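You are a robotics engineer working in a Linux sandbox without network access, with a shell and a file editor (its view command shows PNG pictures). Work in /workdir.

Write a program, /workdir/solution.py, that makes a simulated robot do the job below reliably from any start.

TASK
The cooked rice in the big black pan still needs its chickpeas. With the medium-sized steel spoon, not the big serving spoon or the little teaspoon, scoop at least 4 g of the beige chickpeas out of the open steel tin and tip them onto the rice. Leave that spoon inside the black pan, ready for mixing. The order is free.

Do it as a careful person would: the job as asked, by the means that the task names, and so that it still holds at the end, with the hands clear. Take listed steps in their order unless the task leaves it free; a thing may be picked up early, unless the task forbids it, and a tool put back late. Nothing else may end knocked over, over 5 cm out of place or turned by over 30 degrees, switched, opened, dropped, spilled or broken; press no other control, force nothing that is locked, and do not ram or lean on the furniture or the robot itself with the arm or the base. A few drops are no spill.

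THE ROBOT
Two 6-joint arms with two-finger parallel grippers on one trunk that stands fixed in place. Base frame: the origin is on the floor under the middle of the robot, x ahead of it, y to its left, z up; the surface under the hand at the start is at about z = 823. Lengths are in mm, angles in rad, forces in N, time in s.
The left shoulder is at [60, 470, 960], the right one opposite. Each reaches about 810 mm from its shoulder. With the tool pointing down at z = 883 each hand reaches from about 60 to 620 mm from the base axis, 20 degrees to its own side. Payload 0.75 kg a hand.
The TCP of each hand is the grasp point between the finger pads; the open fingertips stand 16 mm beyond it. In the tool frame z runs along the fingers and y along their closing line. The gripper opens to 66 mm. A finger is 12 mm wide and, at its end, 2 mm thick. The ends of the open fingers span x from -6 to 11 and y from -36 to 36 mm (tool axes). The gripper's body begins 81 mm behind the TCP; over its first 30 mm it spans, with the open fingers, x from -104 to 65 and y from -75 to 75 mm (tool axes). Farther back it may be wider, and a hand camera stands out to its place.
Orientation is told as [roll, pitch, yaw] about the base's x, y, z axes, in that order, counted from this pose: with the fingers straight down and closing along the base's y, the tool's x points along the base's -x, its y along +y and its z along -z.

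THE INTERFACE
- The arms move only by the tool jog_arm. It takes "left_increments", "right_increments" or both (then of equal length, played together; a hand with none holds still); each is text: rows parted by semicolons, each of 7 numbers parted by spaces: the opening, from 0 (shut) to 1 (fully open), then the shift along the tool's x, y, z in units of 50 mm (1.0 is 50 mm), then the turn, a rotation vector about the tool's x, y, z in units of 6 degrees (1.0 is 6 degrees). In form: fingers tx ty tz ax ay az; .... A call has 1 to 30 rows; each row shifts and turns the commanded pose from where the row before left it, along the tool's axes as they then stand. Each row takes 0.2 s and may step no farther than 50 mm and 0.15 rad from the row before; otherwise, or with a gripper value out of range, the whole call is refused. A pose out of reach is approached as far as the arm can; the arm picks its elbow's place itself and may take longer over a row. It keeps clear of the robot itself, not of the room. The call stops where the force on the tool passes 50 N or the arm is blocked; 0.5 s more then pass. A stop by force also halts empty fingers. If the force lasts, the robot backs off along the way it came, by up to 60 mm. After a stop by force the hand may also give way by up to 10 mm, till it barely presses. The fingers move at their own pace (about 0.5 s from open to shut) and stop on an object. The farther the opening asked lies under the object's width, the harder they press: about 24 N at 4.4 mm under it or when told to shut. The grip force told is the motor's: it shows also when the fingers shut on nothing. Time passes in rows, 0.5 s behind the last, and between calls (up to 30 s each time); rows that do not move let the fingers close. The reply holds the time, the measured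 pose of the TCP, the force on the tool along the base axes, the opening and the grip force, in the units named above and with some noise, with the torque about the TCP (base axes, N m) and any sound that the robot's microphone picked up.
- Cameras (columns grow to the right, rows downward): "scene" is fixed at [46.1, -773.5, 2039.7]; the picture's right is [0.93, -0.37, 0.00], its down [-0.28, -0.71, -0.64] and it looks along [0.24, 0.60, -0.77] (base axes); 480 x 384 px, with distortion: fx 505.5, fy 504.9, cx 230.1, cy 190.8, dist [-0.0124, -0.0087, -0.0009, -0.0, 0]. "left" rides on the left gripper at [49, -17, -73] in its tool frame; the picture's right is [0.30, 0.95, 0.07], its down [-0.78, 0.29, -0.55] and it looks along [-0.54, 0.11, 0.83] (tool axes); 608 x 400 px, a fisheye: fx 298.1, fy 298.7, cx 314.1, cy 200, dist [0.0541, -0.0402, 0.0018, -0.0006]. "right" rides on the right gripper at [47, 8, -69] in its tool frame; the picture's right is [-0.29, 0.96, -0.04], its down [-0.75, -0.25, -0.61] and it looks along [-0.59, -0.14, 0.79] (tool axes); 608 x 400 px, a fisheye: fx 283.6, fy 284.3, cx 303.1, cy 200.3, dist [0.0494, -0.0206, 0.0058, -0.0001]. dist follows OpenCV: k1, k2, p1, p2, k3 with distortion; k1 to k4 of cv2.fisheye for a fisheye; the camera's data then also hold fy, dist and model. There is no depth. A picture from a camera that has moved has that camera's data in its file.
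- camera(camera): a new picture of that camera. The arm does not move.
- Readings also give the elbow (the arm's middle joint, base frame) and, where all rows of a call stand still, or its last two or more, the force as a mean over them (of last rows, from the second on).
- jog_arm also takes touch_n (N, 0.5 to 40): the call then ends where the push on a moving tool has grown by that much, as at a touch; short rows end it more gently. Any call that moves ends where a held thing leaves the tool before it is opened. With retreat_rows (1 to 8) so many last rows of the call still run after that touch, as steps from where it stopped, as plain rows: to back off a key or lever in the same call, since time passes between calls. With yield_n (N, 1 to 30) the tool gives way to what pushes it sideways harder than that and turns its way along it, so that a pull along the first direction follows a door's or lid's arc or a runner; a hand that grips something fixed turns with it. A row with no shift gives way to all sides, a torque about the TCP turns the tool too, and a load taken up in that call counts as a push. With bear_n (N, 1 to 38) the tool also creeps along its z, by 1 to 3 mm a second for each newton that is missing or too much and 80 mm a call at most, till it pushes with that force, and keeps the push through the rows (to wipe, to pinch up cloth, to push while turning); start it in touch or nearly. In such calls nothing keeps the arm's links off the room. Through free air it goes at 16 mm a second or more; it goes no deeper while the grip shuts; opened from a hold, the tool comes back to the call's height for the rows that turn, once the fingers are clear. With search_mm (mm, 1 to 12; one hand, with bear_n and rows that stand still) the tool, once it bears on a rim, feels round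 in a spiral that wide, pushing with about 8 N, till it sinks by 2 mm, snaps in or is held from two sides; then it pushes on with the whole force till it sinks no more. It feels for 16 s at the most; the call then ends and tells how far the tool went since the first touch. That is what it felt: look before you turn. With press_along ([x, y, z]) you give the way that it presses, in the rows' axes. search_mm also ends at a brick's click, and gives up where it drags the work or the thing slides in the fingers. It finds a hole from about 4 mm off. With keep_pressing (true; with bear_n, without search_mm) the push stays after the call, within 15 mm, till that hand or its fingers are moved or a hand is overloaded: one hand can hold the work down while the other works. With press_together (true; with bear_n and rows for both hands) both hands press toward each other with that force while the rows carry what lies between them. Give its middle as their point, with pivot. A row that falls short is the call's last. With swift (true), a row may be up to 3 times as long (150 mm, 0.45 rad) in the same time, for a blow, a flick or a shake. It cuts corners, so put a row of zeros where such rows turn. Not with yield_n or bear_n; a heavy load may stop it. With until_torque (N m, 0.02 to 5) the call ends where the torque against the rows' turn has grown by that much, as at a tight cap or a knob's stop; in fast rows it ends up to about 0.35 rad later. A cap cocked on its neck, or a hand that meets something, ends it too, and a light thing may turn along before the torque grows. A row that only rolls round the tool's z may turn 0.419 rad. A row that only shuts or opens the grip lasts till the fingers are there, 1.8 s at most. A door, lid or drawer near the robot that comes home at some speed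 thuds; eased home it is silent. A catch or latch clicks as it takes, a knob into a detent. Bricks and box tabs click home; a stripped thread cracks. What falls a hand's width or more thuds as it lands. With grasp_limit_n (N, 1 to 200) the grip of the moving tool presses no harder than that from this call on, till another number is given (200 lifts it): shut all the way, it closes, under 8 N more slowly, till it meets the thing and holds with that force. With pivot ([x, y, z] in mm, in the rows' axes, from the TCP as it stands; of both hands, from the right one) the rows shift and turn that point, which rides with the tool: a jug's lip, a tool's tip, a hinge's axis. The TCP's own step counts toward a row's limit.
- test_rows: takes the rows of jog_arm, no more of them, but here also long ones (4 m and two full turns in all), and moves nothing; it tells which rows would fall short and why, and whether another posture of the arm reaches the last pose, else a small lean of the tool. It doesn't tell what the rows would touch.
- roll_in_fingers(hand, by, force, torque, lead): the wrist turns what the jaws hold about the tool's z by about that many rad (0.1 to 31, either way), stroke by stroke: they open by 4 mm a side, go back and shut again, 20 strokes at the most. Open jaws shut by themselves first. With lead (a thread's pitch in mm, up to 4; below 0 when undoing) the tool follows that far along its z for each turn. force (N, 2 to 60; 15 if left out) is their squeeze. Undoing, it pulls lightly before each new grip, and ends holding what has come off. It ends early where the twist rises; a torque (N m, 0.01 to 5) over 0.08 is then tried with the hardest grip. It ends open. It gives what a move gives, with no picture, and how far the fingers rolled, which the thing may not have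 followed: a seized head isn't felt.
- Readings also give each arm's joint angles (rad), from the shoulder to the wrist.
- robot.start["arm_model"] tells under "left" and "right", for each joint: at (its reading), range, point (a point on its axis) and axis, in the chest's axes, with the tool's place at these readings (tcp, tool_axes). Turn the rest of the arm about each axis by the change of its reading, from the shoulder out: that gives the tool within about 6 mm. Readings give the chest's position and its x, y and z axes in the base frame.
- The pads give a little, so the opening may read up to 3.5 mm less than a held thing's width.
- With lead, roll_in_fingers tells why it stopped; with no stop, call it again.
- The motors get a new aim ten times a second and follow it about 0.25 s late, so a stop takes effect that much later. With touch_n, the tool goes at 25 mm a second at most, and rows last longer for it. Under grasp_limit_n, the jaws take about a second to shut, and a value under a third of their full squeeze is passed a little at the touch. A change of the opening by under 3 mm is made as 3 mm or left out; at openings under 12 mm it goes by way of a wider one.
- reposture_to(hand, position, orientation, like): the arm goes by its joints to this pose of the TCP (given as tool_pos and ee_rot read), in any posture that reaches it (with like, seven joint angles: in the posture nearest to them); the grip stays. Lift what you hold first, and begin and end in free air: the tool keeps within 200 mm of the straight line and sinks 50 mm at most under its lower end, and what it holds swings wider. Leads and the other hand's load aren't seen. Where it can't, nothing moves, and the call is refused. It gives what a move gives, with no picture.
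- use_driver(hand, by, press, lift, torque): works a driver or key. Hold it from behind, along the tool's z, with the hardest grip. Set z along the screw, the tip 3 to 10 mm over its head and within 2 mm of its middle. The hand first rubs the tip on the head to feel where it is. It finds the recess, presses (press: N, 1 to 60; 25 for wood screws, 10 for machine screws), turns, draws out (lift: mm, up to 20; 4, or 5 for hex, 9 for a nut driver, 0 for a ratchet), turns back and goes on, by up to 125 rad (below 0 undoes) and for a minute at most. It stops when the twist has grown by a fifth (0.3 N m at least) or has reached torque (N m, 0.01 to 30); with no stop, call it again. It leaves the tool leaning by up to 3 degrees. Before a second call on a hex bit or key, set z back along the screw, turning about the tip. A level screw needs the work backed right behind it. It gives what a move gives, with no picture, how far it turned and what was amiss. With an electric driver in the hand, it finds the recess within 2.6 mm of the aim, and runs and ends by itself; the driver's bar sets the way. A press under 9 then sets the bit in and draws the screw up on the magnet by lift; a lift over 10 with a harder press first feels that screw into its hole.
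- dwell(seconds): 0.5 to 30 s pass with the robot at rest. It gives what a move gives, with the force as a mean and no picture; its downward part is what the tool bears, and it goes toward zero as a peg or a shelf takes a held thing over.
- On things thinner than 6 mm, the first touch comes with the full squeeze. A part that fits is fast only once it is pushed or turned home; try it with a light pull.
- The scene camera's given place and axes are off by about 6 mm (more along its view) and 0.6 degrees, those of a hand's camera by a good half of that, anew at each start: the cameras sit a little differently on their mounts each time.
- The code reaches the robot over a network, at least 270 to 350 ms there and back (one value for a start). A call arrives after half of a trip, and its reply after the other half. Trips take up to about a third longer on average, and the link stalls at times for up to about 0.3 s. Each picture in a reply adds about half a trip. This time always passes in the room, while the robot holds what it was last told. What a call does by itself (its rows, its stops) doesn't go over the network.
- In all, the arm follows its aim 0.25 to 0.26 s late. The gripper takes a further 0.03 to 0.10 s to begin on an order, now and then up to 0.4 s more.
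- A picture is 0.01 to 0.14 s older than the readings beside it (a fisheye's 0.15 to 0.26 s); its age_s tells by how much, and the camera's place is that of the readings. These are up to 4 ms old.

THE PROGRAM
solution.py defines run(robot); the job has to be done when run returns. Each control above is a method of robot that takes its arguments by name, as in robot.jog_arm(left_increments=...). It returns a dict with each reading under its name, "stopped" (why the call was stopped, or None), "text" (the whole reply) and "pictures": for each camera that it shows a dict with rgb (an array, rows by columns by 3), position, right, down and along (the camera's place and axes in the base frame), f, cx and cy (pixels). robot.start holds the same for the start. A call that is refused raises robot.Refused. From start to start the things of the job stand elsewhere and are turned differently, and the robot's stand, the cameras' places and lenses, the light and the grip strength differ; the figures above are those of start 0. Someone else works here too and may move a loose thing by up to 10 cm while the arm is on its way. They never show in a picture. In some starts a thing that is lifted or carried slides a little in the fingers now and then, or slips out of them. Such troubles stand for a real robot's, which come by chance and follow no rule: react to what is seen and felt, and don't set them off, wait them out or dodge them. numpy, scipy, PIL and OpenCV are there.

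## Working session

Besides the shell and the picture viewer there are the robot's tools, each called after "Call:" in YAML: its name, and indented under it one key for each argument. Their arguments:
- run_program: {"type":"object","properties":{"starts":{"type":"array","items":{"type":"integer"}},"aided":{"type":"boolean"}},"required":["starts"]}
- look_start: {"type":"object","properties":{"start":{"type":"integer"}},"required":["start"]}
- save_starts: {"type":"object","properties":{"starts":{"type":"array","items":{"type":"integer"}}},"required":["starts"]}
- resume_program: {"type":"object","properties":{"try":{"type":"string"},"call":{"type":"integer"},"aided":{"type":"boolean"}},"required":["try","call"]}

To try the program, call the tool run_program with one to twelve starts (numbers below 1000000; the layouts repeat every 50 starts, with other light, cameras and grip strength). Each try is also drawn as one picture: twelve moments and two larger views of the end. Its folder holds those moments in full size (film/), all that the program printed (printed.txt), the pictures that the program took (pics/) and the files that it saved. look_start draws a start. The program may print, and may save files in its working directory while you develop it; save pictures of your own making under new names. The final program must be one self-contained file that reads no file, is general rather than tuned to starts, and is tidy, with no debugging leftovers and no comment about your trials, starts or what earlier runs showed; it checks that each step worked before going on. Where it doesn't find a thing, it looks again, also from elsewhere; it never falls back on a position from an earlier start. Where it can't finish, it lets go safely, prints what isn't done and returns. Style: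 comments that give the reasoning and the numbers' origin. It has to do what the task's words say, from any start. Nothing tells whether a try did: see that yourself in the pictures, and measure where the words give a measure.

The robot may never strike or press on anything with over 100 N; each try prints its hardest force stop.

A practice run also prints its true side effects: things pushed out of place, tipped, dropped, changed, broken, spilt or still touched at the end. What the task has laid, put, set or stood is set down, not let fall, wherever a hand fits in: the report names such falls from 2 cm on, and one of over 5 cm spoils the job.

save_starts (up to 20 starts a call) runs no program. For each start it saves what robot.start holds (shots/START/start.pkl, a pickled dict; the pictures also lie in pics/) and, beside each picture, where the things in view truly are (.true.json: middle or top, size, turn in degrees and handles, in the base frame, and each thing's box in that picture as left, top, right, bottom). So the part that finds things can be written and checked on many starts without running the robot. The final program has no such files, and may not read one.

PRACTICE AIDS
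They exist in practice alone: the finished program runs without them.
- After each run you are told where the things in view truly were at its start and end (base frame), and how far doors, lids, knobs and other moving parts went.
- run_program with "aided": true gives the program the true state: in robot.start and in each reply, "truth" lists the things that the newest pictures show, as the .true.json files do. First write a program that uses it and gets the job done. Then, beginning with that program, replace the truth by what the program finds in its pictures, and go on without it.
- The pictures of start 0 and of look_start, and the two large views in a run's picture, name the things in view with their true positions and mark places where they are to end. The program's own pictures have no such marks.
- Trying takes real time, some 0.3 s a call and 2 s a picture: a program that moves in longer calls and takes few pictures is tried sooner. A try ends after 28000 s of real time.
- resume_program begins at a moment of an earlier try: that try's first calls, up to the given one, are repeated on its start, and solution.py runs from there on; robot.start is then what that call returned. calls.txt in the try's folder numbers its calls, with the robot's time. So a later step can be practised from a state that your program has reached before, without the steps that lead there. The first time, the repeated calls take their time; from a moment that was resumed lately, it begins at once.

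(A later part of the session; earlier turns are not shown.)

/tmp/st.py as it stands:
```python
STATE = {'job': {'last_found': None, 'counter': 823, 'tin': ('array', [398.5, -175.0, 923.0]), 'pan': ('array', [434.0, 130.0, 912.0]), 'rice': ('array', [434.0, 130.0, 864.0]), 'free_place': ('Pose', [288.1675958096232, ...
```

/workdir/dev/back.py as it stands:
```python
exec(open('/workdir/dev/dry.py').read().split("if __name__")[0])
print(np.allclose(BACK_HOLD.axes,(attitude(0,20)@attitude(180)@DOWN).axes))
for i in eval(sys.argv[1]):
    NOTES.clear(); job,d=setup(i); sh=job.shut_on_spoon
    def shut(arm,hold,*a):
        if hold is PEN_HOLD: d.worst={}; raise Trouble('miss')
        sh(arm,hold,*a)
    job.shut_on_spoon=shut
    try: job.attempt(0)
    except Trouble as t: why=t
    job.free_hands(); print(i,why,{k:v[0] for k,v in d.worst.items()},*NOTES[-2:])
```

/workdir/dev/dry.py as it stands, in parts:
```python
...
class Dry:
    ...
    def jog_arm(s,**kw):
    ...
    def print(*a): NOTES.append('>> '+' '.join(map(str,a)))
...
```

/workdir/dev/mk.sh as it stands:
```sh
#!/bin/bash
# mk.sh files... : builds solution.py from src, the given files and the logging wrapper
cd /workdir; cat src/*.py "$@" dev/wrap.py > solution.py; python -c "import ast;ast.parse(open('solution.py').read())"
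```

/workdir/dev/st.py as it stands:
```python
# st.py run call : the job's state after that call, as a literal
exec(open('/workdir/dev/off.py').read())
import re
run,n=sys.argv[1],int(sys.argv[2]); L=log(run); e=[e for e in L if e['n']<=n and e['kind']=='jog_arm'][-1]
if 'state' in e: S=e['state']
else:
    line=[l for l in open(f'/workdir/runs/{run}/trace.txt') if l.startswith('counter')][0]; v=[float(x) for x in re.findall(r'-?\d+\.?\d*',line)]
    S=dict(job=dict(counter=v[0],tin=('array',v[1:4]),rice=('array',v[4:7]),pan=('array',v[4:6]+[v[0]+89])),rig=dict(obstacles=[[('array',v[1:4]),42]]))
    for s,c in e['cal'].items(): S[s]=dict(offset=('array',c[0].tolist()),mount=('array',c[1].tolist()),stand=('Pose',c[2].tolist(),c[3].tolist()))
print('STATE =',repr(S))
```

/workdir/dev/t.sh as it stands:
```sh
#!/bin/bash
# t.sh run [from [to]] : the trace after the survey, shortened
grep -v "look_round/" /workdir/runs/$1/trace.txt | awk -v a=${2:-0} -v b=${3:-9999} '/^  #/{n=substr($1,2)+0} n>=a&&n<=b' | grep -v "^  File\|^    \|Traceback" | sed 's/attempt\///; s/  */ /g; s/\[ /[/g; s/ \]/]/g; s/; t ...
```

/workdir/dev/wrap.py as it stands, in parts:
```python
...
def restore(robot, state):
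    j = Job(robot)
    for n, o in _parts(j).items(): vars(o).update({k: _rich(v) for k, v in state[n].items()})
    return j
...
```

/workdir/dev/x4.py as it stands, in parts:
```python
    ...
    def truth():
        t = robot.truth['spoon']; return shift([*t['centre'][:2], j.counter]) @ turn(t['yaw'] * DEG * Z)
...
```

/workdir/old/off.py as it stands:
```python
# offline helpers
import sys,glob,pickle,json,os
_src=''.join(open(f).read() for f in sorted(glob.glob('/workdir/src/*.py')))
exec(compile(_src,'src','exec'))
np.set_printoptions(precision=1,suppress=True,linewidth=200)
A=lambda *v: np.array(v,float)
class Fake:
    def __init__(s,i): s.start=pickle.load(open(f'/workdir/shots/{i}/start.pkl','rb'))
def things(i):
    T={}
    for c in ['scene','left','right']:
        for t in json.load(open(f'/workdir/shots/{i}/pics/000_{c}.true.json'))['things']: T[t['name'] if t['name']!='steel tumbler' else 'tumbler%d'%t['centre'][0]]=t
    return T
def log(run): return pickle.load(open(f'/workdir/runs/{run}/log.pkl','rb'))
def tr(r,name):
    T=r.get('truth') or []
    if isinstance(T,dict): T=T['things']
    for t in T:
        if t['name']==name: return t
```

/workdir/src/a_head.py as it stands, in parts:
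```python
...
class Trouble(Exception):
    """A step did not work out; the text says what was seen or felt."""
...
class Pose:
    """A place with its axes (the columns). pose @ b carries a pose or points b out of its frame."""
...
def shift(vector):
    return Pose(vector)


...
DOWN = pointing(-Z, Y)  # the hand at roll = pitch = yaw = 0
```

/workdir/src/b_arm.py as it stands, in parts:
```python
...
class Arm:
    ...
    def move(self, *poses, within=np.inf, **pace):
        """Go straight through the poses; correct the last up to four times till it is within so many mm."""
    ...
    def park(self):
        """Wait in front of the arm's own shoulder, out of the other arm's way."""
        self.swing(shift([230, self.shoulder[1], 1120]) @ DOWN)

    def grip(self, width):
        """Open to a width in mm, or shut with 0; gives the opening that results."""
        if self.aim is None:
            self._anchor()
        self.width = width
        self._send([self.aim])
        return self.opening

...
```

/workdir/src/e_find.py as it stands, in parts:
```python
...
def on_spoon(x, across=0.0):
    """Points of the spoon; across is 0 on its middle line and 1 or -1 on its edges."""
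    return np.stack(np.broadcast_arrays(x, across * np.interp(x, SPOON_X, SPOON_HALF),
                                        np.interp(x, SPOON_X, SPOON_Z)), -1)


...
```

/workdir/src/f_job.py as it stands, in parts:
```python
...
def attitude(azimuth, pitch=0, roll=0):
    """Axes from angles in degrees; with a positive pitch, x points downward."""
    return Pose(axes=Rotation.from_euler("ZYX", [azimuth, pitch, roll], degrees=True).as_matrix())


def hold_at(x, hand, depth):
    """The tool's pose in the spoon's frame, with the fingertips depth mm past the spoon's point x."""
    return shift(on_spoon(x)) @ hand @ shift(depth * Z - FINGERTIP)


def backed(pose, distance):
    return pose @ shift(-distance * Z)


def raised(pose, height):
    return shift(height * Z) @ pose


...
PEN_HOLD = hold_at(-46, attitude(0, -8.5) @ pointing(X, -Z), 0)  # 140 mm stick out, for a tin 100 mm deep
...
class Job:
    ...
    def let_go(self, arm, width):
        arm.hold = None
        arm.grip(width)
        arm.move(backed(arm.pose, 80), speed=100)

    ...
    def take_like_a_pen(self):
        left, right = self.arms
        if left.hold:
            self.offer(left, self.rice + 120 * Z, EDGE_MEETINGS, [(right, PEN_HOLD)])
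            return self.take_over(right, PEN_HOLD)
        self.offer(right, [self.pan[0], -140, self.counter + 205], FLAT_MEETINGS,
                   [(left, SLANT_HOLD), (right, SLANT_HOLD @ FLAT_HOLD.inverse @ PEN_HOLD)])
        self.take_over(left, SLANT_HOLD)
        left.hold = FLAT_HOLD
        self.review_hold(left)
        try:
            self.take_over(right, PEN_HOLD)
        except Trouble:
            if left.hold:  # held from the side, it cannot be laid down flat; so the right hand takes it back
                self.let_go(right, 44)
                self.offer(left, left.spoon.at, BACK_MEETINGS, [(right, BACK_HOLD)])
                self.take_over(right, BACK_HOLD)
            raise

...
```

```bash
cd /workdir; python - <<'E'
p='src/f_job.py'; s=open(p).read()
s=s.replace('''                self.let_go(right, 44)
''','''                self.let_go(right, 44)
                right.park()
''')
open(p,'w').write(s)
E
export OMP_NUM_THREADS=1; python dev/back.py "range(20)" > /tmp/c1.txt & python dev/back.py "range(20,40)" > /tmp/c2.txt; wait; cat /tmp/c1.txt /tmp/c2.txt | sed "s/[][{}():,'.]//g; s/  */ /g; s/ x .*//; s/miss //; s/rest.*//" | paste - - - - - -
cat > dev/inj.py <<'E'

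_shut = Job.shut_on_spoon; _done = []
def _shut2(self, arm, hold, *a):
    if hold is PEN_HOLD and not _done:
        _done.append(1); raise Trouble('injected miss')
    _shut(self, arm, hold, *a)
Job.shut_on_spoon = _shut2
E
dev/mk.sh dev/inj.py
```

```text
True	0 obs 37 hand 20 up 89	1 obs 33 hand 20 up 89	2 obs 27 hand 20 up 89	3 obs 37 hand 20 up 89	4 obs 37 hand 20 up 89
5 obs 30 hand 20 up 89	6 obs 19 hand 20 up 89	7 obs 28 hand 20 up 89	8 obs 28 hand 20 up 89	9 obs 19 hand 20 up 89	10 obs 37 hand 20 up 89
11 obs 27 hand 20 up 89	12 obs 34 hand 20 up 89	13 obs 28 hand 20 up 89	14 obs 33 hand 20 up 89	15 obs 29 hand 20 up 89	16 obs 26 hand 20 up 89
17 obs 37 hand 20 up 89	18 obs 31 hand 20 up 89	19 obs 34 hand 20 up 89	True	20 obs 28 hand 20 up 89	21 obs 17 hand 20 up 89
22 obs 28 hand 20 up 89	23 obs 34 hand 20 up 89	24 obs 20 hand 20 up 89	25 obs 37 hand 20 up 89	26 obs 7 hand 20 up 89	27 obs 37 hand 20 up 89
28 obs 31 hand 20 up 89	29 obs 30 hand 20 up 89	30 obs 8 hand 20 up 89	31 obs 33 hand 20 up 89	32 obs 30 hand 20 up 89	33 obs 27 hand 20 up 89
34 obs 13 hand 20 up 89	35 obs 25 hand 20 up 89	36 obs 31 hand 20 up 89	37 obs 28 hand 20 up 89	38 obs 37 hand 20 up 89	39 obs 33 hand 20 up 89
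```

Call:
run_program:
  starts: [27,34,36,37]
  aided: true

```text
start 27: the program ran to its end; ended at 424 s after 167 calls; force stops 0; side effects: none; picture: runs/041_start27/film.png
truly, at the start (base frame, mm): spoon middle [438.0, -250.0, 825.0], turned -36.0 degrees; chickpea tin middle [522.0, -61.0, 867.0], turned 62.0 degrees; black cooking pan middle [519.0, 231.0, 873.0], turned -82.0 degrees; steel tumbler middle [628.0, -48.0, 863.0], turned -109.0 degrees
truly, at the end (base frame, mm): spoon middle [522.0, 236.0, 869.0], turned 63.0 degrees; chickpea tin middle [524.0, -60.0, 867.0], turned 63.0 degrees; black cooking pan middle [519.0, 231.0, 873.0], turned -82.0 degrees; chickpea tin lid middle [641.0, 470.0, 824.0], turned -112.0 degrees; top left drawer unit drawer middle [575.0, 329.0, 688.0], slid to 0.0 (shut 0.0, open 475.0); steel tumbler middle [628.0, -48.0, 863.0], turned -109.0 degrees
truly, parts that move: left pot cupboard door turns from 0 (shut) to 108 (open) degrees: 0 at the start, 0 to 0 on the way, 0 at the end; rice cooker heat dial turns from 210 (shut) to 0 (open) degrees: 210 at the start, 210 to 210 on the way, 210 at the end; top left drawer unit drawer slides from 0 (shut) to 475 (open) mm: 0 at the start, 0 to 0 on the way, 0 at the end
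Trouble: injected miss.
About 8.3 g of chickpeas show on the rice.
The spoon lies in the pan.

start 34: the program ran to its end; ended at 475 s after 188 calls; force stops 0; side effects: none; picture: runs/041_start34/film.png
truly, at the start (base frame, mm): spoon middle [477.0, -218.0, 819.0], turned 29.0 degrees; chickpea tin middle [533.0, -83.0, 860.0], turned -53.0 degrees; black cooking pan middle [520.0, 205.0, 867.0], turned 170.0 degrees; steel tumbler middle [624.0, -171.0, 856.0], turned -142.0 degrees
truly, at the end (base frame, mm): spoon middle [518.0, 203.0, 859.0], turned 62.0 degrees; chickpea tin middle [533.0, -83.0, 860.0], turned -53.0 degrees; black cooking pan middle [520.0, 205.0, 867.0], turned 170.0 degrees; top left drawer unit drawer middle [559.0, 306.0, 681.0], slid to 0.0 (shut 0.0, open 475.0); chickpea tin lid middle [683.0, 526.0, 818.0], turned -96.0 degrees; steel tumbler middle [669.0, -53.0, 856.0], turned -61.0 degrees; rice cooker heat dial middle [835.0, 212.0, 862.0], turned to 210.0 degrees (shut 210.0, open 0.0)
truly, parts that move: left pot cupboard door turns from 0 (shut) to 108 (open) degrees: 0 at the start, 0 to 0 on the way, 0 at the end; rice cooker heat dial turns from 210 (shut) to 0 (open) degrees: 210 at the start, 210 to 210 on the way, 210 at the end; blender speed dial turns from 0 (shut) to 120 (open) degrees: 0 at the start, 0 to 0 on the way, 0 at the end; top left drawer unit drawer slides from 0 (shut) to 475 (open) mm: 0 at the start, 0 to 0 on the way, 0 at the end
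Trouble: the spoon is no longer where it was.
Trouble: injected miss.
About 8.0 g of chickpeas show on the rice.
The spoon lies in the pan.

start 36: the program ran to its end; ended at 494 s after 201 calls; force stops 0; side effects: none; picture: runs/041_start36/film.png
truly, at the start (base frame, mm): spoon middle [464.0, -316.0, 824.0], turned 68.0 degrees; chickpea tin middle [429.0, -86.0, 865.0], turned -15.0 degrees; black cooking pan middle [496.0, 158.0, 871.0], turned -178.0 degrees; steel tumbler middle [595.0, -47.0, 861.0], turned -95.0 degrees; steel tumbler middle [618.0, -197.0, 861.0], turned -62.0 degrees
truly, at the end (base frame, mm): spoon middle [496.0, 156.0, 866.0], turned 75.0 degrees; chickpea tin middle [430.0, -86.0, 865.0], turned -16.0 degrees; black cooking pan middle [496.0, 158.0, 871.0], turned -178.0 degrees; chickpea tin lid middle [588.0, 437.0, 823.0], turned -69.0 degrees; steel tumbler middle [595.0, -47.0, 861.0], turned -95.0 degrees; top left drawer unit drawer middle [515.0, 289.0, 686.0], slid to 0.0 (shut 0.0, open 475.0); rice cooker heat dial middle [794.0, 206.0, 867.0], turned to 210.0 degrees (shut 210.0, open 0.0)
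truly, parts that move: rice cooker heat dial turns from 210 (shut) to 0 (open) degrees: 210 at the start, 210 to 210 on the way, 210 at the end; large burner knob turns from 0 (shut) to 180 (open) degrees: 0 at the start, 0 to 0 on the way, 0 at the end; left pot cupboard door turns from 0 (shut) to 108 (open) degrees: 0 at the start, 0 to 0 on the way, 0 at the end; blender speed dial turns from 0 (shut) to 120 (open) degrees: 0 at the start, 0 to 0 on the way, 0 at the end; top left drawer unit drawer slides from 0 (shut) to 475 (open) mm: 0 at the start, 0 to 0 on the way, 0 at the end
Trouble: the right arm stopped: stopped in row 13 (right hand): the held thing left the tool; the commanded pose is now the measured one.
Trouble: injected miss.
About 11.8 g of chickpeas show on the rice.
The spoon lies in the pan.

start 37: the program ran to its end; ended at 433 s after 165 calls; force stops 0; side effects: none; picture: runs/041_start37/film.png
truly, at the start (base frame, mm): spoon middle [510.0, -367.0, 834.0], turned 110.0 degrees; chickpea tin middle [391.0, -174.0, 875.0], turned -25.0 degrees; black cooking pan middle [422.0, 120.0, 882.0], turned -79.0 degrees
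truly, at the end (base frame, mm): spoon middle [421.0, 120.0, 874.0], turned 37.0 degrees; chickpea tin middle [390.0, -174.0, 875.0], turned -26.0 degrees; black cooking pan middle [422.0, 120.0, 882.0], turned -79.0 degrees; chickpea tin lid middle [578.0, 370.0, 833.0], turned -111.0 degrees; top left drawer unit drawer middle [514.0, 207.0, 696.0], slid to 0.0 (shut 0.0, open 475.0); sponge middle [319.0, 565.0, 841.0]
truly, parts that move: rice cooker heat dial turns from 210 (shut) to 0 (open) degrees: 210 at the start, 210 to 210 on the way, 210 at the end; top left drawer unit drawer slides from 0 (shut) to 475 (open) mm: 0 at the start, 0 to 0 on the way, 0 at the end; large burner knob turns from 0 (shut) to 180 (open) degrees: 0 at the start, 0 to 0 on the way, 0 at the end; blender speed dial turns from 0 (shut) to 120 (open) degrees: 0 at the start, 0 to 0 on the way, 0 at the end; second left drawer unit drawer slides from 0 (shut) to 475 (open) mm: 0 at the start, 0 to 0 on the way, 0 at the end
Trouble: injected miss.
About 9.3 g of chickpeas show on the rice.
The spoon lies in the pan.
```

```bash
cd /workdir; for r in 041_start36 038_start26 033_start21; do dev/t.sh $r | grep -B4 "STOP" | cut -c1-170; dev/t.sh $r | grep "^spot" | head -2; done; grep -l "left the tool" runs/*/trace.txt
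```

```text
close [-0.4 -0.1 0.] [-0. 0. 0.9] 0.96
 #56 t136 R _shut2/shut_on_spoon/grip p[472.6 -300.4 839.4] op65.9/5.1 F[2 2 6] | c[-16.6 0. 13.8] h[-43.5 1.1 14.3] y67 t8
 #57 t139 R pick_up/move p[455.8 -290.4 968.5] err[-0. -0. 0.] op65.9/5.1 F[2 0 -9] | c[-16.7 -0.4 13.8] h[-43.2 0.9 15.3] y68 t8
meeting [-90. 30. 0.] [-0. 10. 25.] 435
 #58 t143 R take_like_a_pen/offer/swing p[455.4 -256.6 977.5] err[1.6 -26.1 -8.6] op65.9/0.0 F[9 6 4] STOP stopped in row 13 (right hand): the held thing left the tool
spot (array([466.2, -316.4, 817.8]), array([66.7, 0.8, -7.9])) 0.88 1.0 [0.57, 0.57]
spot (array([480.4, -303.1, 817.5]), array([116.1, 1.4, 4.7])) 0.84 1.0 [0.55, 0.57]
 #57 t139 R fetch_spoon/pick_up/move p[420.5 -332.3 851.] err[-0.4 -0.4 0.6] op66.0/28.1 F[-12 -7 0] | c[27.4 0.1 14.3] h[53.3 -1.2 14.7] y26 t0
 #58 cam right fetch_spoon/pick_up/look
close [-0.7 0.3 0.] [-0. 0. -0.] 0.83 0.57
 #59 t141 R pick_up/shut_on_spoon/grip p[421.1 -332.1 850.8] op66.0/5.8 F[-9 -5 3] | c[27.7 1.1 14.] h[53.6 -0.1 14.3] y25 t3
 #60 t144 R fetch_spoon/pick_up/move p[416.1 -320.7 964.6] err[-0. -1. -15.1] op66.0/0.0 F[2 1 1] STOP stopped in row 10 (right hand): the held thing left the tool
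spot (array([395.4, -346.5, 828.5]), array([25.6, 0.5, -5.8])) 0.89 1.0 [0.54, 0.56]
spot (array([392.6, -339.4, 828.5]), array([23.4, 0.5, 7.7])) 0.9 1.0 [0.54, 0.56]
 #56 t136 R fetch_spoon/pick_up/move p[325. -301.9 849.4] err[0.5 0.2 0.7] op66.0/28.1 F[-5 -2 3] | c[-23.5 -1.5 8.1] h[-49.7 -1.6 4.2] y-11 t5
 #57 cam right fetch_spoon/pick_up/look
close [-2.9 1.1 0.] [-0. -0. 0.] 0.91 0.9
 #58 t138 R pick_up/shut_on_spoon/grip p[325.6 -301.7 849.5] op66.0/6.3 F[-5 -3 3] | c[-23.2 -1.4 8.3] h[-49.4 -1.7 4.2] y-11 t9
 #59 t141 R fetch_spoon/pick_up/move p[308.7 -298.6 930.2] err[10.5 -2.6 -46.2] op66.0/0.0 F[5 2 3] | c[-33.4 -4.3 89.5] h[-59.6 -3.5 86.4] y-10 t5 STOP stopped in row 8 
spot (array([304.5, -296.4, 828.3]), array([-11.1, -0.6, -0.])) 0.85 1.0 [0.55, 0.56]
spot (array([294.3, -292.1, 827.4]), array([-10.6, -1.5, 0.])) 0.81 1.0 [0.52, 0.54]
runs/016_start1/trace.txt
runs/016_start10/trace.txt
runs/018_start10/trace.txt
runs/020_start10/trace.txt
runs/021_start0/trace.txt
runs/021_start10/trace.txt
runs/021_start21/trace.txt
runs/022_start0/trace.txt
runs/023_start0/trace.txt
runs/024_start0/trace.txt
runs/027_start1/trace.txt
runs/033_start21/trace.txt
runs/038_start26/trace.txt
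runs/041_start36/trace.txt
```

```bash
cd /workdir; dev/mk.sh
```

```text
(no output)
```

Call:
run_program:
  starts: [38,39,53,55,56,69,72,73,74,79,83,85]
  aided: true

```text
start 38: the program ran to its end; ended at 269 s after 104 calls; force stops 0; side effects: none; picture: runs/042_start38/film.png
truly, at the start (base frame, mm): spoon middle [319.0, -260.0, 830.0], turned -13.0 degrees; chickpea tin middle [434.0, -83.0, 871.0], turned -86.0 degrees; black cooking pan middle [439.0, 154.0, 878.0], turned 153.0 degrees; steel tumbler middle [530.0, -216.0, 867.0], turned -121.0 degrees; steel tumbler middle [596.0, -122.0, 867.0], turned -45.0 degrees
truly, at the end (base frame, mm): spoon middle [442.0, 156.0, 871.0], turned 25.0 degrees; chickpea tin middle [437.0, -80.0, 871.0], turned -86.0 degrees; black cooking pan middle [439.0, 154.0, 878.0], turned 153.0 degrees; steel rice spoon middle [491.0, -486.0, 833.0], turned -61.0 degrees; chickpea tin lid middle [629.0, 395.0, 829.0], turned -41.0 degrees; tea pan middle [291.0, -813.0, 870.0], turned -95.0 degrees; teaspoon middle [560.0, -398.0, 826.0], turned -95.0 degrees
truly, parts that move: rice cooker heat dial turns from 210 (shut) to 0 (open) degrees: 210 at the start, 210 to 210 on the way, 210 at the end; top left drawer unit drawer slides from 0 (shut) to 475 (open) mm: 0 at the start, 0 to 0 on the way, 0 at the end; large burner knob turns from 0 (shut) to 180 (open) degrees: 0 at the start, 0 to 0 on the way, 0 at the end; left pot cupboard door turns from 0 (shut) to 108 (open) degrees: 0 at the start, 0 to 0 on the way, 0 at the end; blender speed dial turns from 0 (shut) to 120 (open) degrees: 0 at the start, 0 to 0 on the way, 0 at the end
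About 7.9 g of chickpeas show on the rice.
The spoon lies in the pan.

start 39: the program ran to its end; ended at 340 s after 130 calls; force stops 0; side effects: none; picture: runs/042_start39/film.png
truly, at the start (base frame, mm): spoon middle [322.0, -385.0, 831.0], turned 35.0 degrees; chickpea tin middle [450.0, -270.0, 872.0], turned -159.0 degrees; black cooking pan middle [448.0, 135.0, 878.0], turned 13.0 degrees; steel tumbler middle [554.0, -304.0, 868.0], turned -142.0 degrees; steel tumbler middle [570.0, -149.0, 868.0], turned -43.0 degrees
truly, at the end (base frame, mm): spoon middle [450.0, 139.0, 872.0], turned 60.0 degrees; chickpea tin middle [453.0, -270.0, 872.0], turned -161.0 degrees; black cooking pan middle [448.0, 135.0, 878.0], turned 13.0 degrees; top left drawer unit drawer middle [523.0, 203.0, 693.0], slid to 0.0 (shut 0.0, open 475.0); chickpea tin lid middle [601.0, 449.0, 830.0], turned -106.0 degrees; steel rice spoon middle [512.0, -568.0, 834.0], turned -78.0 degrees; steel tumbler middle [570.0, -149.0, 868.0], turned -43.0 degrees; sponge middle [386.0, 587.0, 838.0]
truly, parts that move: rice cooker heat dial turns from 210 (shut) to 0 (open) degrees: 210 at the start, 210 to 210 on the way, 210 at the end; top left drawer unit drawer slides from 0 (shut) to 475 (open) mm: 0 at the start, 0 to 0 on the way, 0 at the end; large burner knob turns from 0 (shut) to 180 (open) degrees: 0 at the start, 0 to 0 on the way, 0 at the end; right pot cupboard door turns from 0 (shut) to 108 (open) degrees: 0 at the start, 0 to 0 on the way, 0 at the end
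Trouble: the spoon is no longer where it was.
About 13.2 g of chickpeas show on the rice.
The spoon lies in the pan.

start 53: the program ran to its end; ended at 269 s after 100 calls; force stops 0; side effects: none; picture: runs/042_start53/film.png
truly, at the start (base frame, mm): spoon middle [361.0, -390.0, 836.0], turned 9.0 degrees; chickpea tin middle [452.0, -188.0, 877.0], turned 98.0 degrees; black cooking pan middle [460.0, 44.0, 883.0], turned -165.0 degrees; sponge middle [384.0, 589.0, 843.0]; steel tumbler middle [540.0, -276.0, 873.0], turned -42.0 degrees; chickpea tin lid middle [590.0, 347.0, 835.0], turned -114.0 degrees; steel tumbler middle [571.0, -182.0, 873.0], turned -123.0 degrees; dish brush middle [382.0, 784.0, 846.0], turned -88.0 degrees; dish cloth middle [609.0, 648.0, 828.0], its own corners [[498.0, 772.0, 828.0], [484.0, 545.0, 829.0], [712.0, 529.0, 828.0], [726.0, 756.0, 828.0]], 100% lying open; teaspoon middle [600.0, -458.0, 832.0], turned -98.0 degrees; steel rice spoon middle [532.0, -543.0, 838.0], turned -92.0 degrees; lemon middle [670.0, -367.0, 847.0], turned -107.0 degrees
truly, at the end (base frame, mm): spoon middle [429.0, 70.0, 877.0], turned 72.0 degrees; chickpea tin middle [453.0, -187.0, 877.0], turned 98.0 degrees; black cooking pan middle [460.0, 44.0, 883.0], turned -165.0 degrees; chickpea tin lid middle [590.0, 347.0, 835.0], turned -114.0 degrees; steel tumbler middle [571.0, -182.0, 873.0], turned -123.0 degrees; top left drawer unit drawer middle [526.0, 207.0, 698.0], slid to 0.0 (shut 0.0, open 475.0); steel rice spoon middle [532.0, -543.0, 838.0], turned -92.0 degrees; rice cooker heat dial middle [792.0, 87.0, 879.0], turned to 210.0 degrees (shut 210.0, open 0.0)
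truly, parts that move: rice cooker heat dial turns from 210 (shut) to 0 (open) degrees: 210 at the start, 210 to 210 on the way, 210 at the end; top left drawer unit drawer slides from 0 (shut) to 475 (open) mm: 0 at the start, 0 to 0 on the way, 0 at the end; large burner knob turns from 0 (shut) to 180 (open) degrees: 0 at the start, 0 to 0 on the way, 0 at the end; blender speed dial turns from 0 (shut) to 120 (open) degrees: 0 at the start, 0 to 0 on the way, 0 at the end; second left drawer unit drawer slides from 0 (shut) to 475 (open) mm: 0 at the start, 0 to 0 on the way, 0 at the end
About 9.5 g of chickpeas show on the rice.
The spoon lies in the pan.

start 55: the program ran to its end; ended at 339 s after 131 calls; force stops 0; side effects: none; picture: runs/042_start55/film.png
truly, at the start (base frame, mm): spoon middle [515.0, -178.0, 819.0], turned -148.0 degrees; chickpea tin middle [506.0, -10.0, 861.0], turned 44.0 degrees; black cooking pan middle [585.0, 238.0, 867.0], turned -169.0 degrees
truly, at the end (base frame, mm): spoon middle [566.0, 244.0, 861.0], turned 70.0 degrees; chickpea tin middle [506.0, -10.0, 861.0], turned 44.0 degrees; black cooking pan middle [585.0, 238.0, 867.0], turned -169.0 degrees; top left drawer unit drawer middle [681.0, 354.0, 682.0], slid to 0.0 (shut 0.0, open 475.0); steel tumbler middle [686.0, -55.0, 857.0], turned -98.0 degrees; tea pan middle [492.0, -713.0, 860.0], turned -93.0 degrees; chickpea tin lid middle [791.0, 501.0, 818.0], turned -83.0 degrees
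truly, parts that move: left pot cupboard door turns from 0 (shut) to 108 (open) degrees: 0 at the start, 0 to 0 on the way, 0 at the end; top left drawer unit drawer slides from 0 (shut) to 475 (open) mm: 0 at the start, 0 to 0 on the way, 0 at the end; rice cooker heat dial turns from 210 (shut) to 0 (open) degrees: 210 at the start, 210 to 210 on the way, 210 at the end
Trouble: the spoon is no longer where it was.
About 8.4 g of chickpeas show on the rice.
The spoon lies in the pan.

start 56: the program ran to its end; ended at 280 s after 105 calls; force stops 0; side effects: none; picture: runs/042_start56/film.png
truly, at the start (base frame, mm): spoon middle [398.0, -222.0, 833.0], turned 117.0 degrees; chickpea tin middle [290.0, -129.0, 874.0], turned 63.0 degrees; black cooking pan middle [449.0, 252.0, 881.0], turned -178.0 degrees; steel tumbler middle [514.0, -203.0, 870.0], turned -135.0 degrees; steel tumbler middle [556.0, -66.0, 870.0], turned -143.0 degrees
truly, at the end (base frame, mm): spoon middle [442.0, 250.0, 873.0], turned 49.0 degrees; chickpea tin middle [291.0, -129.0, 874.0], turned 64.0 degrees; black cooking pan middle [449.0, 252.0, 881.0], turned -178.0 degrees; tea pan middle [307.0, -742.0, 874.0], turned -87.0 degrees; chickpea tin lid middle [505.0, 535.0, 832.0], turned -138.0 degrees; steel rice spoon middle [482.0, -483.0, 836.0], turned -100.0 degrees; rice cooker heat dial middle [736.0, 199.0, 876.0], turned to 210.0 degrees (shut 210.0, open 0.0); sponge middle [300.0, 677.0, 841.0]; blender speed dial middle [745.0, 479.0, 909.0], turned to 0.0 degrees (shut 0.0, open 120.0)
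truly, parts that move: rice cooker heat dial turns from 210 (shut) to 0 (open) degrees: 210 at the start, 210 to 210 on the way, 210 at the end; top left drawer unit drawer slides from 0 (shut) to 475 (open) mm: 0 at the start, 0 to 0 on the way, 0 at the end; blender speed dial turns from 0 (shut) to 120 (open) degrees: 0 at the start, 0 to 0 on the way, 0 at the end; large burner knob turns from 0 (shut) to 180 (open) degrees: 0 at the start, 0 to 0 on the way, 0 at the end
About 12.7 g of chickpeas show on the rice.
The spoon lies in the pan.

start 69: the program ran to its end; ended at 350 s after 133 calls; force stops 0; side effects: none; picture: runs/042_start69/film.png
truly, at the start (base frame, mm): spoon middle [402.0, -342.0, 821.0], turned 145.0 degrees; chickpea tin middle [331.0, -107.0, 863.0], turned -19.0 degrees; black cooking pan middle [462.0, 198.0, 869.0], turned -100.0 degrees; steel tumbler middle [546.0, -180.0, 859.0], turned -67.0 degrees
truly, at the end (base frame, mm): spoon middle [465.0, 201.0, 864.0], turned 40.0 degrees; chickpea tin middle [333.0, -106.0, 863.0], turned -20.0 degrees; black cooking pan middle [462.0, 198.0, 869.0], turned -100.0 degrees; chickpea tin lid middle [647.0, 404.0, 820.0], turned -80.0 degrees; top left drawer unit drawer middle [559.0, 240.0, 684.0], slid to 0.0 (shut 0.0, open 475.0); sponge middle [416.0, 623.0, 829.0]; tea pan middle [374.0, -827.0, 862.0], turned -92.0 degrees
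truly, parts that move: top left drawer unit drawer slides from 0 (shut) to 475 (open) mm: 0 at the start, 0 to 0 on the way, 0 at the end; rice cooker heat dial turns from 210 (shut) to 0 (open) degrees: 210 at the start, 210 to 210 on the way, 210 at the end; large burner knob turns from 0 (shut) to 180 (open) degrees: 0 at the start, 0 to 0 on the way, 0 at the end; left pot cupboard door turns from 0 (shut) to 108 (open) degrees: 0 at the start, 0 to 0 on the way, 0 at the end; blender speed dial turns from 0 (shut) to 120 (open) degrees: 0 at the start, 0 to 0 on the way, 0 at the end; second left drawer unit drawer slides from 0 (shut) to 475 (open) mm: 0 at the start, 0 to 0 on the way, 0 at the end
About 5.0 g of chickpeas show on the rice.
About 11.3 g of chickpeas show on the rice.
The spoon lies in the pan.

start 72: the program ran to its end; ended at 290 s after 112 calls; force stops 0; side effects: none; picture: runs/042_start72/film.png
truly, at the start (base frame, mm): spoon middle [401.0, -287.0, 832.0], turned 6.0 degrees; chickpea tin middle [478.0, -131.0, 873.0], turned 173.0 degrees; black cooking pan middle [504.0, 122.0, 879.0], turned 117.0 degrees; steel tumbler middle [606.0, -156.0, 869.0], turned -59.0 degrees; steel tumbler middle [599.0, -263.0, 869.0], turned -60.0 degrees
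truly, at the end (base frame, mm): spoon middle [487.0, 135.0, 873.0], turned 66.0 degrees; chickpea tin middle [478.0, -131.0, 873.0], turned 173.0 degrees; black cooking pan middle [504.0, 122.0, 879.0], turned 117.0 degrees; rice cooker heat dial middle [806.0, 123.0, 875.0], turned to 210.0 degrees (shut 210.0, open 0.0); steel tumbler middle [606.0, -156.0, 869.0], turned -59.0 degrees; chickpea tin lid middle [656.0, 483.0, 831.0], turned -60.0 degrees
truly, parts that move: rice cooker heat dial turns from 210 (shut) to 0 (open) degrees: 210 at the start, 210 to 210 on the way, 210 at the end; top left drawer unit drawer slides from 0 (shut) to 475 (open) mm: 0 at the start, 0 to 0 on the way, 0 at the end; left pot cupboard door turns from 0 (shut) to 108 (open) degrees: 0 at the start, 0 to 0 on the way, 0 at the end; blender speed dial turns from 0 (shut) to 120 (open) degrees: 0 at the start, 0 to 0 on the way, 0 at the end
About 10.7 g of chickpeas show on the rice.
The spoon lies in the pan.

start 73: the program ran to its end; ended at 579 s after 235 calls; force stops 0; side effects: spilled 6 ml or g; something was spilt; picture: runs/042_start73/film.png
truly, at the start (base frame, mm): spoon middle [453.0, -209.0, 832.0], turned -143.0 degrees; chickpea tin middle [456.0, -71.0, 873.0], turned 101.0 degrees; black cooking pan middle [609.0, 253.0, 880.0], turned -90.0 degrees
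truly, at the end (base frame, mm): spoon middle [571.0, 262.0, 870.0], turned 63.0 degrees; chickpea tin middle [456.0, -71.0, 873.0], turned 101.0 degrees; black cooking pan middle [609.0, 253.0, 880.0], turned -90.0 degrees; top left drawer unit drawer middle [641.0, 307.0, 694.0], slid to 0.0 (shut 0.0, open 475.0); chickpea tin lid middle [754.0, 497.0, 831.0], turned -96.0 degrees; tea pan middle [389.0, -747.0, 872.0], turned -96.0 degrees; steel rice spoon middle [545.0, -443.0, 835.0], turned -68.0 degrees; rice cooker heat dial middle [898.0, 170.0, 875.0], turned to 210.0 degrees (shut 210.0, open 0.0); steel tumbler middle [694.0, -72.0, 869.0], turned -61.0 degrees
truly, parts that move: left pot cupboard door turns from 0 (shut) to 108 (open) degrees: 0 at the start, 0 to 0 on the way, 0 at the end; top left drawer unit drawer slides from 0 (shut) to 475 (open) mm: 0 at the start, 0 to 0 on the way, 0 at the end; rice cooker heat dial turns from 210 (shut) to 0 (open) degrees: 210 at the start, 210 to 210 on the way, 210 at the end; blender speed dial turns from 0 (shut) to 120 (open) degrees: 0 at the start, 0 to 0 on the way, 0 at the end
Trouble: the right fingers have missed their place on the spoon: they shut to 0.0 mm.
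Trouble: the spoon has rolled in the fingers.
Trouble: the pan is out of reach.
About 6.3 g of chickpeas show on the rice.
The spoon lies in the pan.

start 74: the program ran to its end; ended at 402 s after 161 calls; force stops 0; side effects: none; picture: runs/042_start74/film.png
truly, at the start (base frame, mm): spoon middle [381.0, -128.0, 820.0], turned -92.0 degrees; chickpea tin middle [518.0, -149.0, 861.0], turned -129.0 degrees; black cooking pan middle [479.0, 181.0, 868.0], turned -165.0 degrees; steel tumbler middle [647.0, -140.0, 857.0], turned -59.0 degrees
truly, at the end (base frame, mm): spoon middle [476.0, 184.0, 860.0], turned 64.0 degrees; chickpea tin middle [517.0, -150.0, 861.0], turned -129.0 degrees; black cooking pan middle [479.0, 181.0, 868.0], turned -165.0 degrees; chickpea tin lid middle [587.0, 470.0, 819.0], turned -52.0 degrees; top left drawer unit drawer middle [548.0, 239.0, 682.0], slid to 0.0 (shut 0.0, open 475.0); sponge middle [377.0, 609.0, 828.0]
truly, parts that move: top left drawer unit drawer slides from 0 (shut) to 475 (open) mm: 0 at the start, 0 to 0 on the way, 0 at the end; rice cooker heat dial turns from 210 (shut) to 0 (open) degrees: 210 at the start, 210 to 210 on the way, 210 at the end; second left drawer unit drawer slides from 0 (shut) to 475 (open) mm: 0 at the start, 0 to 0 on the way, 0 at the end
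Trouble: the spoon is no longer where it was.
Trouble: the spoon is no longer where it was.
About 8.5 g of chickpeas show on the rice.
The spoon lies in the pan.

start 79: the program ran to its end; ended at 279 s after 108 calls; force stops 0; side effects: none; picture: runs/042_start79/film.png
truly, at the start (base frame, mm): spoon middle [395.0, -329.0, 822.0], turned -130.0 degrees; chickpea tin middle [393.0, -173.0, 863.0], turned -165.0 degrees; black cooking pan middle [529.0, 92.0, 869.0], turned -170.0 degrees; steel tumbler middle [611.0, -289.0, 859.0], turned -121.0 degrees; steel tumbler middle [659.0, -168.0, 859.0], turned -119.0 degrees
truly, at the end (base frame, mm): spoon middle [497.0, 118.0, 861.0], turned 35.0 degrees; chickpea tin middle [395.0, -175.0, 863.0], turned -166.0 degrees; black cooking pan middle [529.0, 92.0, 869.0], turned -170.0 degrees; top left drawer unit drawer middle [567.0, 205.0, 684.0], slid to 0.0 (shut 0.0, open 475.0); steel rice spoon middle [511.0, -545.0, 825.0], turned -111.0 degrees; chickpea tin lid middle [696.0, 418.0, 821.0], turned -73.0 degrees; rice cooker heat dial middle [831.0, 83.0, 865.0], turned to 210.0 degrees (shut 210.0, open 0.0); steel tumbler middle [659.0, -168.0, 859.0], turned -119.0 degrees
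truly, parts that move: top left drawer unit drawer slides from 0 (shut) to 475 (open) mm: 0 at the start, 0 to 0 on the way, 0 at the end; rice cooker heat dial turns from 210 (shut) to 0 (open) degrees: 210 at the start, 210 to 210 on the way, 210 at the end; left pot cupboard door turns from 0 (shut) to 108 (open) degrees: 0 at the start, 0 to 0 on the way, 0 at the end; blender speed dial turns from 0 (shut) to 120 (open) degrees: 0 at the start, 0 to 0 on the way, 0 at the end
About 8.2 g of chickpeas show on the rice.
The spoon lies in the pan.

start 83: the program ran to its end; ended at 287 s after 110 calls; force stops 0; side effects: none; picture: runs/042_start83/film.png
truly, at the start (base frame, mm): spoon middle [504.0, -192.0, 826.0], turned -168.0 degrees; chickpea tin middle [434.0, -24.0, 867.0], turned -177.0 degrees; black cooking pan middle [431.0, 267.0, 874.0], turned -96.0 degrees; steel tumbler middle [630.0, -62.0, 863.0], turned -47.0 degrees
truly, at the end (base frame, mm): spoon middle [432.0, 266.0, 868.0], turned 51.0 degrees; chickpea tin middle [434.0, -24.0, 867.0], turned -177.0 degrees; black cooking pan middle [431.0, 267.0, 874.0], turned -96.0 degrees; top left drawer unit drawer middle [556.0, 318.0, 688.0], slid to 0.0 (shut 0.0, open 475.0); tea pan middle [456.0, -760.0, 866.0], turned -88.0 degrees; sponge middle [384.0, 688.0, 833.0]
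truly, parts that move: left pot cupboard door turns from 0 (shut) to 108 (open) degrees: 0 at the start, 0 to 0 on the way, 0 at the end; top left drawer unit drawer slides from 0 (shut) to 475 (open) mm: 0 at the start, 0 to 0 on the way, 0 at the end; rice cooker heat dial turns from 210 (shut) to 0 (open) degrees: 210 at the start, 210 to 210 on the way, 210 at the end; blender speed dial turns from 0 (shut) to 120 (open) degrees: 0 at the start, 0 to 0 on the way, 0 at the end
About 7.0 g of chickpeas show on the rice.
The spoon lies in the pan.

start 85: the program ran to its end; ended at 280 s after 102 calls; force stops 0; side effects: none; picture: runs/042_start85/film.png
truly, at the start (base frame, mm): spoon middle [387.0, -311.0, 828.0], turned 166.0 degrees; chickpea tin middle [399.0, -181.0, 869.0], turned -138.0 degrees; black cooking pan middle [550.0, 153.0, 876.0], turned 94.0 degrees; steel tumbler middle [586.0, -166.0, 865.0], turned -106.0 degrees
truly, at the end (base frame, mm): spoon middle [533.0, 166.0, 872.0], turned 65.0 degrees; chickpea tin middle [400.0, -181.0, 869.0], turned -139.0 degrees; black cooking pan middle [550.0, 153.0, 876.0], turned 94.0 degrees; chickpea tin lid middle [682.0, 385.0, 827.0], turned -117.0 degrees; top left drawer unit drawer middle [552.0, 199.0, 690.0], slid to 0.0 (shut 0.0, open 475.0); rice cooker heat dial middle [818.0, 81.0, 871.0], turned to 210.0 degrees (shut 210.0, open 0.0); blender speed dial middle [842.0, 360.0, 904.0], turned to 0.0 degrees (shut 0.0, open 120.0); steel tumbler middle [586.0, -166.0, 865.0], turned -106.0 degrees; sponge middle [407.0, 580.0, 836.0]; steel rice spoon middle [546.0, -538.0, 831.0], turned -70.0 degrees
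truly, parts that move: top left drawer unit drawer slides from 0 (shut) to 475 (open) mm: 0 at the start, 0 to 0 on the way, 0 at the end; rice cooker heat dial turns from 210 (shut) to 0 (open) degrees: 210 at the start, 210 to 210 on the way, 210 at the end; left pot cupboard door turns from 0 (shut) to 108 (open) degrees: 0 at the start, 0 to 0 on the way, 0 at the end; blender speed dial turns from 0 (shut) to 120 (open) degrees: 0 at the start, 0 to 0 on the way, 0 at the end
About 11.3 g of chickpeas show on the rice.
The spoon lies in the pan.
```

```bash
cd /workdir; dev/t.sh 042_start73 0 160 | grep -v "free_hands/\(park\|grip\|move\)\| cam " | sed 's/ F\[[^]]*\]//; s/array//g; s/ err\[[^]]*\]//' | cut -c1-150
```

```text
counter 821 tin [458.5 -70. 921.] rice [610. 254. 863.] 42.0 [([694., -70., 913.]), ([670., -196., 913.])]
spot (([456. , -209.4, 821.8]), ([-141.3, 0.8, 8.])) 0.81 1.0 [0.53, 0.53]
hold right [0. 0. 180.]
frame shift [2.5 1. -2.]
 #51 t133 R pick_up/swing p[425.2 -205.7 972.7] op66.0/66.0
 #52 t136 R pick_up/move p[434.8 -215.4 894.4] op66.0/40.0 | c[-20. 2.1 65.] h[-46.4 1.6 65.4] y-143 t0
close [0.4 -0.6 0.] [-0. 0. -0.8] 0.95
 #54 t138 R pick_up/move p[438.1 -219.9 843.8] op66.0/28.1 | c[-20.9 0.8 14.1] h[-47.3 0.6 14.5] y-143 t0
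close [0.1 0.6 0.] [-0. -0. -0.7] 0.88
 #56 t140 R pick_up/shut_on_spoon/grip p[438. -220. 842.4] op66.0/0.0 | c[-20.3 6. 1.8] h[-47.4 5.4 3.2] y-145 t80
>> Trouble: the right fingers have missed their place on the spoon: they shut to 0.0 mm.
counter 821 tin [458.5 -68.5 921.] rice [610. 254. 865.] 44.0 [([694., -70., 913.]), ([670., -196., 913.])]
spot (([444.5, -198.1, 821.9]), ([-148.6, 0.8, 10.5])) 0.78 1.0 [0.53, 0.54]
hold right [10. 0. 180.]
 #83 t200 R pick_up/swing p[391.4 -196.5 970.4] op66.0/66.0
 #84 t202 R pick_up/move p[411.8 -202.1 892.] op66.0/40.0 | c[-18. 0.3 67.6] h[-43.9 -0.5 72.7] y-150 t4
close [0. 0.9 0.] [-0. 0. -0.7] 0.77
 #86 t205 R pick_up/move p[424.1 -206.5 843.8] op66.0/28.1 | c[-19. 1.7 17.7] h[-44.9 1.1 22.8] y-150 t4
close [0.2 -0.2 0.] [0. 0. 0.2] 0.61
 #88 t207 R pick_up/shut_on_spoon/grip p[424.5 -206.8 843.4] op66.0/4.9 | c[-19.2 0.8 17.6] h[-45.1 0.2 22.7] y-150 t2
 #89 t210 R pick_up/move p[389.5 -197.2 968.2] op66.0/1.3 | c[-18.9 6.2 2.6] h[-45.1 5.7 -0.7] y-148 t76
>> Trouble: the spoon has rolled in the fingers.
rest (0, 0) 0 0
 #94 t223 R free_hands/set_down/swing p[405.9 -200.9 909.2] op66.0/0.0 | c[-19.6 6.2 -1.4] h[-45.3 5. -4.5] y-148 t78
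 #95 t226 R free_hands/set_down/move p[421.3 -205.6 855.6] op66.0/0.0 | c[-19.6 7. -1.1] h[-45.2 5.9 -3.2] y-148 t79
 #96 t228 R free_hands/set_down/move p[426.8 -204.7 845.7] op66.0/0.0 | c[-19.7 6.2 2.6] h[-45.9 5. 6.2] y-151 t79
 #97 t229 R set_down/let_go/grip p[426.3 -203.1 844.2] op66.0/28.1 | c[-17.3 13.6 14.8] h[-43.5 11.7 20.4] y-153 t25
 #98 t232 R set_down/let_go/move p[404.3 -199.3 921.7] op66.0/28.1 | c[-18.6 9.7 97.] h[-43.7 5.8 102.8] y-157 t14
counter 821 tin [458.5 -70. 921.] rice [610. 254. 864.] 43.0 [([694., -70., 913.]), ([670., -196., 913.])]
spot (([438.3, -184. , 822.4]), ([-156.4, 1.3, -7.5])) 0.83 1.0 [0.56, 0.56]
hold right [0. 0. 180.]
 #120 t282 R pick_up/swing p[424.5 -210.9 973.5] op66.0/66.0
 #121 t284 R pick_up/move p[420.6 -199.8 893.6] op66.0/40.0 | c[-21.7 -2.5 64.4] h[-47.7 -3.1 64.9] y-157 t14
close [-1. 0.2 -0.] [-0. 0. 0.6] 0.84
 #123 t287 R pick_up/move p[420.6 -193.3 845.1] op66.0/28.1 | c[-20.2 -2.2 15.5] h[-46.2 -2.9 16.1] y-157 t14
 #124 t289 R pick_up/move p[423.5 -193.9 843.] op66.0/28.1 | c[-18. -0.2 13.5] h[-44. -0.9 14.] y-157 t14
close [-1.3 0.3 0.] [0. 0. -0.9] 0.77
 #126 t290 R pick_up/shut_on_spoon/grip p[423.5 -193.9 843.] op66.0/4.2 | c[-18. -0.2 13.5] h[-44.4 -0. 14.1] y-157 t15
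 #127 t294 R pick_up/move p[428.3 -212.3 972.] op66.0/4.2 | c[-17.8 1.8 12.7] h[-43.8 1.5 13.2] y-158 t20
meeting [-180. 30. 0.] [15. 10. 45.] 514
 #128 t299 R take_like_a_pen/offer/swing p[438.6 -158.7 997.7] op66.0/4.2 | c[-17.2 1.4 12.9] h[-43.8 0.8 12.8] y-75 t30
 #129 t304 R take_like_a_pen/offer/swing p[455.1 -119.2 1040.2] op66.0/0.0 | c[-19.2 6.5 2.7] h[-45.1 5. 3.5] y11 t43
 #130 t310 L take_like_a_pen/take_over/swing p[420.2 -38.5 1072.1] op43.9/0.0 | c[23.1 5.3 93.9] h[-3.1 9.4 98.2] y11 t43
 #131 t313 L take_like_a_pen/take_over/move p[414.8 -111.5 1041.6] op43.9/0.0 | c[23.3 4.3 14.6] h[-3. 8.3 18.8] y11 t43
 #132 t314 L take_over/shut_on_spoon/grip p[414.2 -113.2 1043.3] op7.3/0.0 | c[23.4 -1.9 13.] h[-2.6 -1.2 16.6] y6 t42
 #133 t315 R take_over/let_go/grip p[455.8 -118.9 1038.6] op1.6/44.5 | c[-18.4 4. 10.] h[-43.8 6. 10.] y18 t27
 #134 t318 R take_over/let_go/move p[479.4 -171.2 1095.3] op1.6/44.5 | c[-17. 6.9 90.4] h[-43.3 7.2 90.5] y17 t27
review [4.4 -4.7 -0.] [-0. -0. 5.9] 0.8 1.0
 #136 t324 R take_like_a_pen/take_over/swing p[326. -200. 1079.7] op1.6/44.5
 #137 t329 R take_like_a_pen/take_over/swing p[298.9 -152.2 1038.6] op1.6/44.5
 #138 t331 R take_like_a_pen/take_over/move p[376.5 -134. 1038.7] op1.6/44.5 | c[5.4 4.6 61.2] h[3.5 1.7 34.5] y14 t28
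 #139 t333 R take_like_a_pen/take_over/move p[377.5 -133.2 1036.8] op1.6/44.5 | c[5.1 2.6 60.1] h[3.2 -0.3 33.3] y14 t28
 #140 t334 R take_over/shut_on_spoon/grip p[377.4 -133.1 1036.1] op1.6/1.8 | c[5.3 2.6 60.1] h[2.9 -1.1 33.3] y14 t28
 #141 t335 L take_over/let_go/grip p[415.8 -112.6 1040.] op43.9/1.6 | c[22. -3.9 12.7] h[-3.3 0.2 16.8] y13 t29
 #142 t338 L take_over/let_go/move p[420.3 -39.1 1071.4] op43.9/1.6 | c[22. -3.9 95.] h[-3.4 0.7 97.7] y10 t30
 #143 t344 L watch/swing p[465.5 310.8 1153.1] op65.8/1.6
way [458.5 -70. 821.] -25 (-12, 42, 76)
 #144 t348 R scoop/hover_over_tin/swing p[359. -103.8 1085.8] op65.8/1.6 | c[8.6 4.8 60.] h[4.4 0.1 34.1] y5 t55
 #145 t350 R scoop/hover_over_tin/move p[378.8 -96.9 1077.1] op65.8/1.6 | c[7. 3.6 60.] h[4.1 -0.2 35.] y5 t65
tin seen [0. 1.5 0.]
steel 0.92 -9.0
way [458.5 -68.5 821.] -25 (-12, 42, 76)
 #147 t354 R scoop/move p[402.9 -90.2 1011.8] op65.8/1.6 | c[6.5 3.2 59.9] h[4.2 -0.9 33.6] y20 t76
 #148 t359 R scoop/move p[373. -97.2 955.7] op65.8/1.6 | c[6.7 3.7 60.7] h[4.9 -0.7 34.7] y20 t43
 #149 t364 R scoop/move p[329.2 -110.9 933.4] op65.8/1.6 | c[6.5 4.6 60.2] h[4.4 0.6 34.9] y20 t4
 #150 t367 R scoop/move p[310.1 -120.4 994.6] op65.8/1.6 | c[10.5 4.4 64.2] h[8.2 -0.4 38.1] y19 t3
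>> Trouble: the pan is out of reach.
rest (35, 0) 180 0
 #154 t379 R free_hands/set_down/swing p[338.5 -239.8 930.4] op65.8/1.6 | c[10.5 4. 63.6] h[8.4 0.9 37.1] y28 t36
 #155 t381 R free_hands/set_down/move p[384.7 -211.7 906.6] op65.8/1.6 | c[11.7 4.4 63.7] h[8.8 1. 37.7] y27 t35
 #156 t383 R free_hands/set_down/move p[393.6 -205.4 901.3] op65.8/1.6 | c[12.1 1.9 63.5] h[9.2 -1.5 37.5] y26 t34
 #157 t384 R set_down/let_go/grip p[394.8 -205.9 900.1] op65.8/27.6 | c[12.3 9.3 61.] h[9.3 9. 35.4] y27 t29
 #158 t387 R set_down/let_go/move p[331.6 -243.9 932.2] op65.8/27.6
counter 821 tin [458.5 -70. 921.] rice [610. 254. 863.] 42.0 [([694., -70., 913.]), ([672., -196., 913.])]
spot (([446.5, -190.3, 822.6]), ([30.1, 1.5, 5.9])) 0.63 1.0 [0.54, 0.54]
hold right [-20. 0. 0.]
```

```bash
cd /workdir; cat > dev/x8.py <<'E'

def run(robot):
    j = restore(robot, STATE); R = j.right; d = j.dev_shift
    R.move(backed(R.pose, 40)); out = {}
    def true():
        t = robot.truth['spoon']; roll = t['tilt'] * (1 if t['tilt'] > 15 else -1 if t['tilt'] > 12 else 0)
        return shift([*(d + t['centre'])[:2], j.counter]) @ attitude(t['yaw']) @ shift([0, 0.157 * roll, 0]), roll
    home = shift([25, -30, 0]) @ true()[0]; lim = 200
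    for rep in range(6):
      for x, depth, limit in [(22, 6, 200), (22, 10, 200), (22, 13, 200), (22, 10, 10), (22, 6, 10), (0, 6, 200), (-16, 5, 200)]:
        hold = hold_at(x, attitude(180) @ DOWN, depth); R.width = 25
        S, roll = true()
        if abs(roll) > 40: break
        if limit != lim:
            lim = limit; R.rig.reading = robot._r.jog_arm(right_increments=f"{25/66} 0 0 0 0 0 0", grasp_limit_n=limit)
        G = shift(S @ attitude(0, 0, roll) @ on_spoon(x)) @ Pose(axes=S.axes) @ attitude(0, 0, 0.5 * roll) @ shift(-on_spoon(x)) @ hold
        try:
            R.move(backed(G, 20), G, within=1.6, speed=70)
            op = R.grip(0); t0 = robot.truth['spoon']['tilt']
            R.move(raised(G, 20), raised(home @ attitude(0, 10, 30) @ hold, 50), speed=80)
            R.rig.reading = robot.dwell(seconds=6)
            R.move(raised(home @ hold, 15), speed=80); t = robot.truth['spoon']['tilt']; op2 = R.opening
            R.move(home @ hold, speed=40)
            out.setdefault((x, depth, limit), []).append(f"{roll}>{t0}>{t}({op}/{op2})")
        except Trouble as e: out.setdefault((x, depth, limit), []).append('LOST')
        R.grip(25); R.move(raised(R.pose, 20))
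    for k, v in out.items(): print(k, *v)
E
python dev/st.py 042_start73 54 > /tmp/st.py; dev/mk.sh /tmp/st.py dev/x8.py
```

```text
(no output)
```

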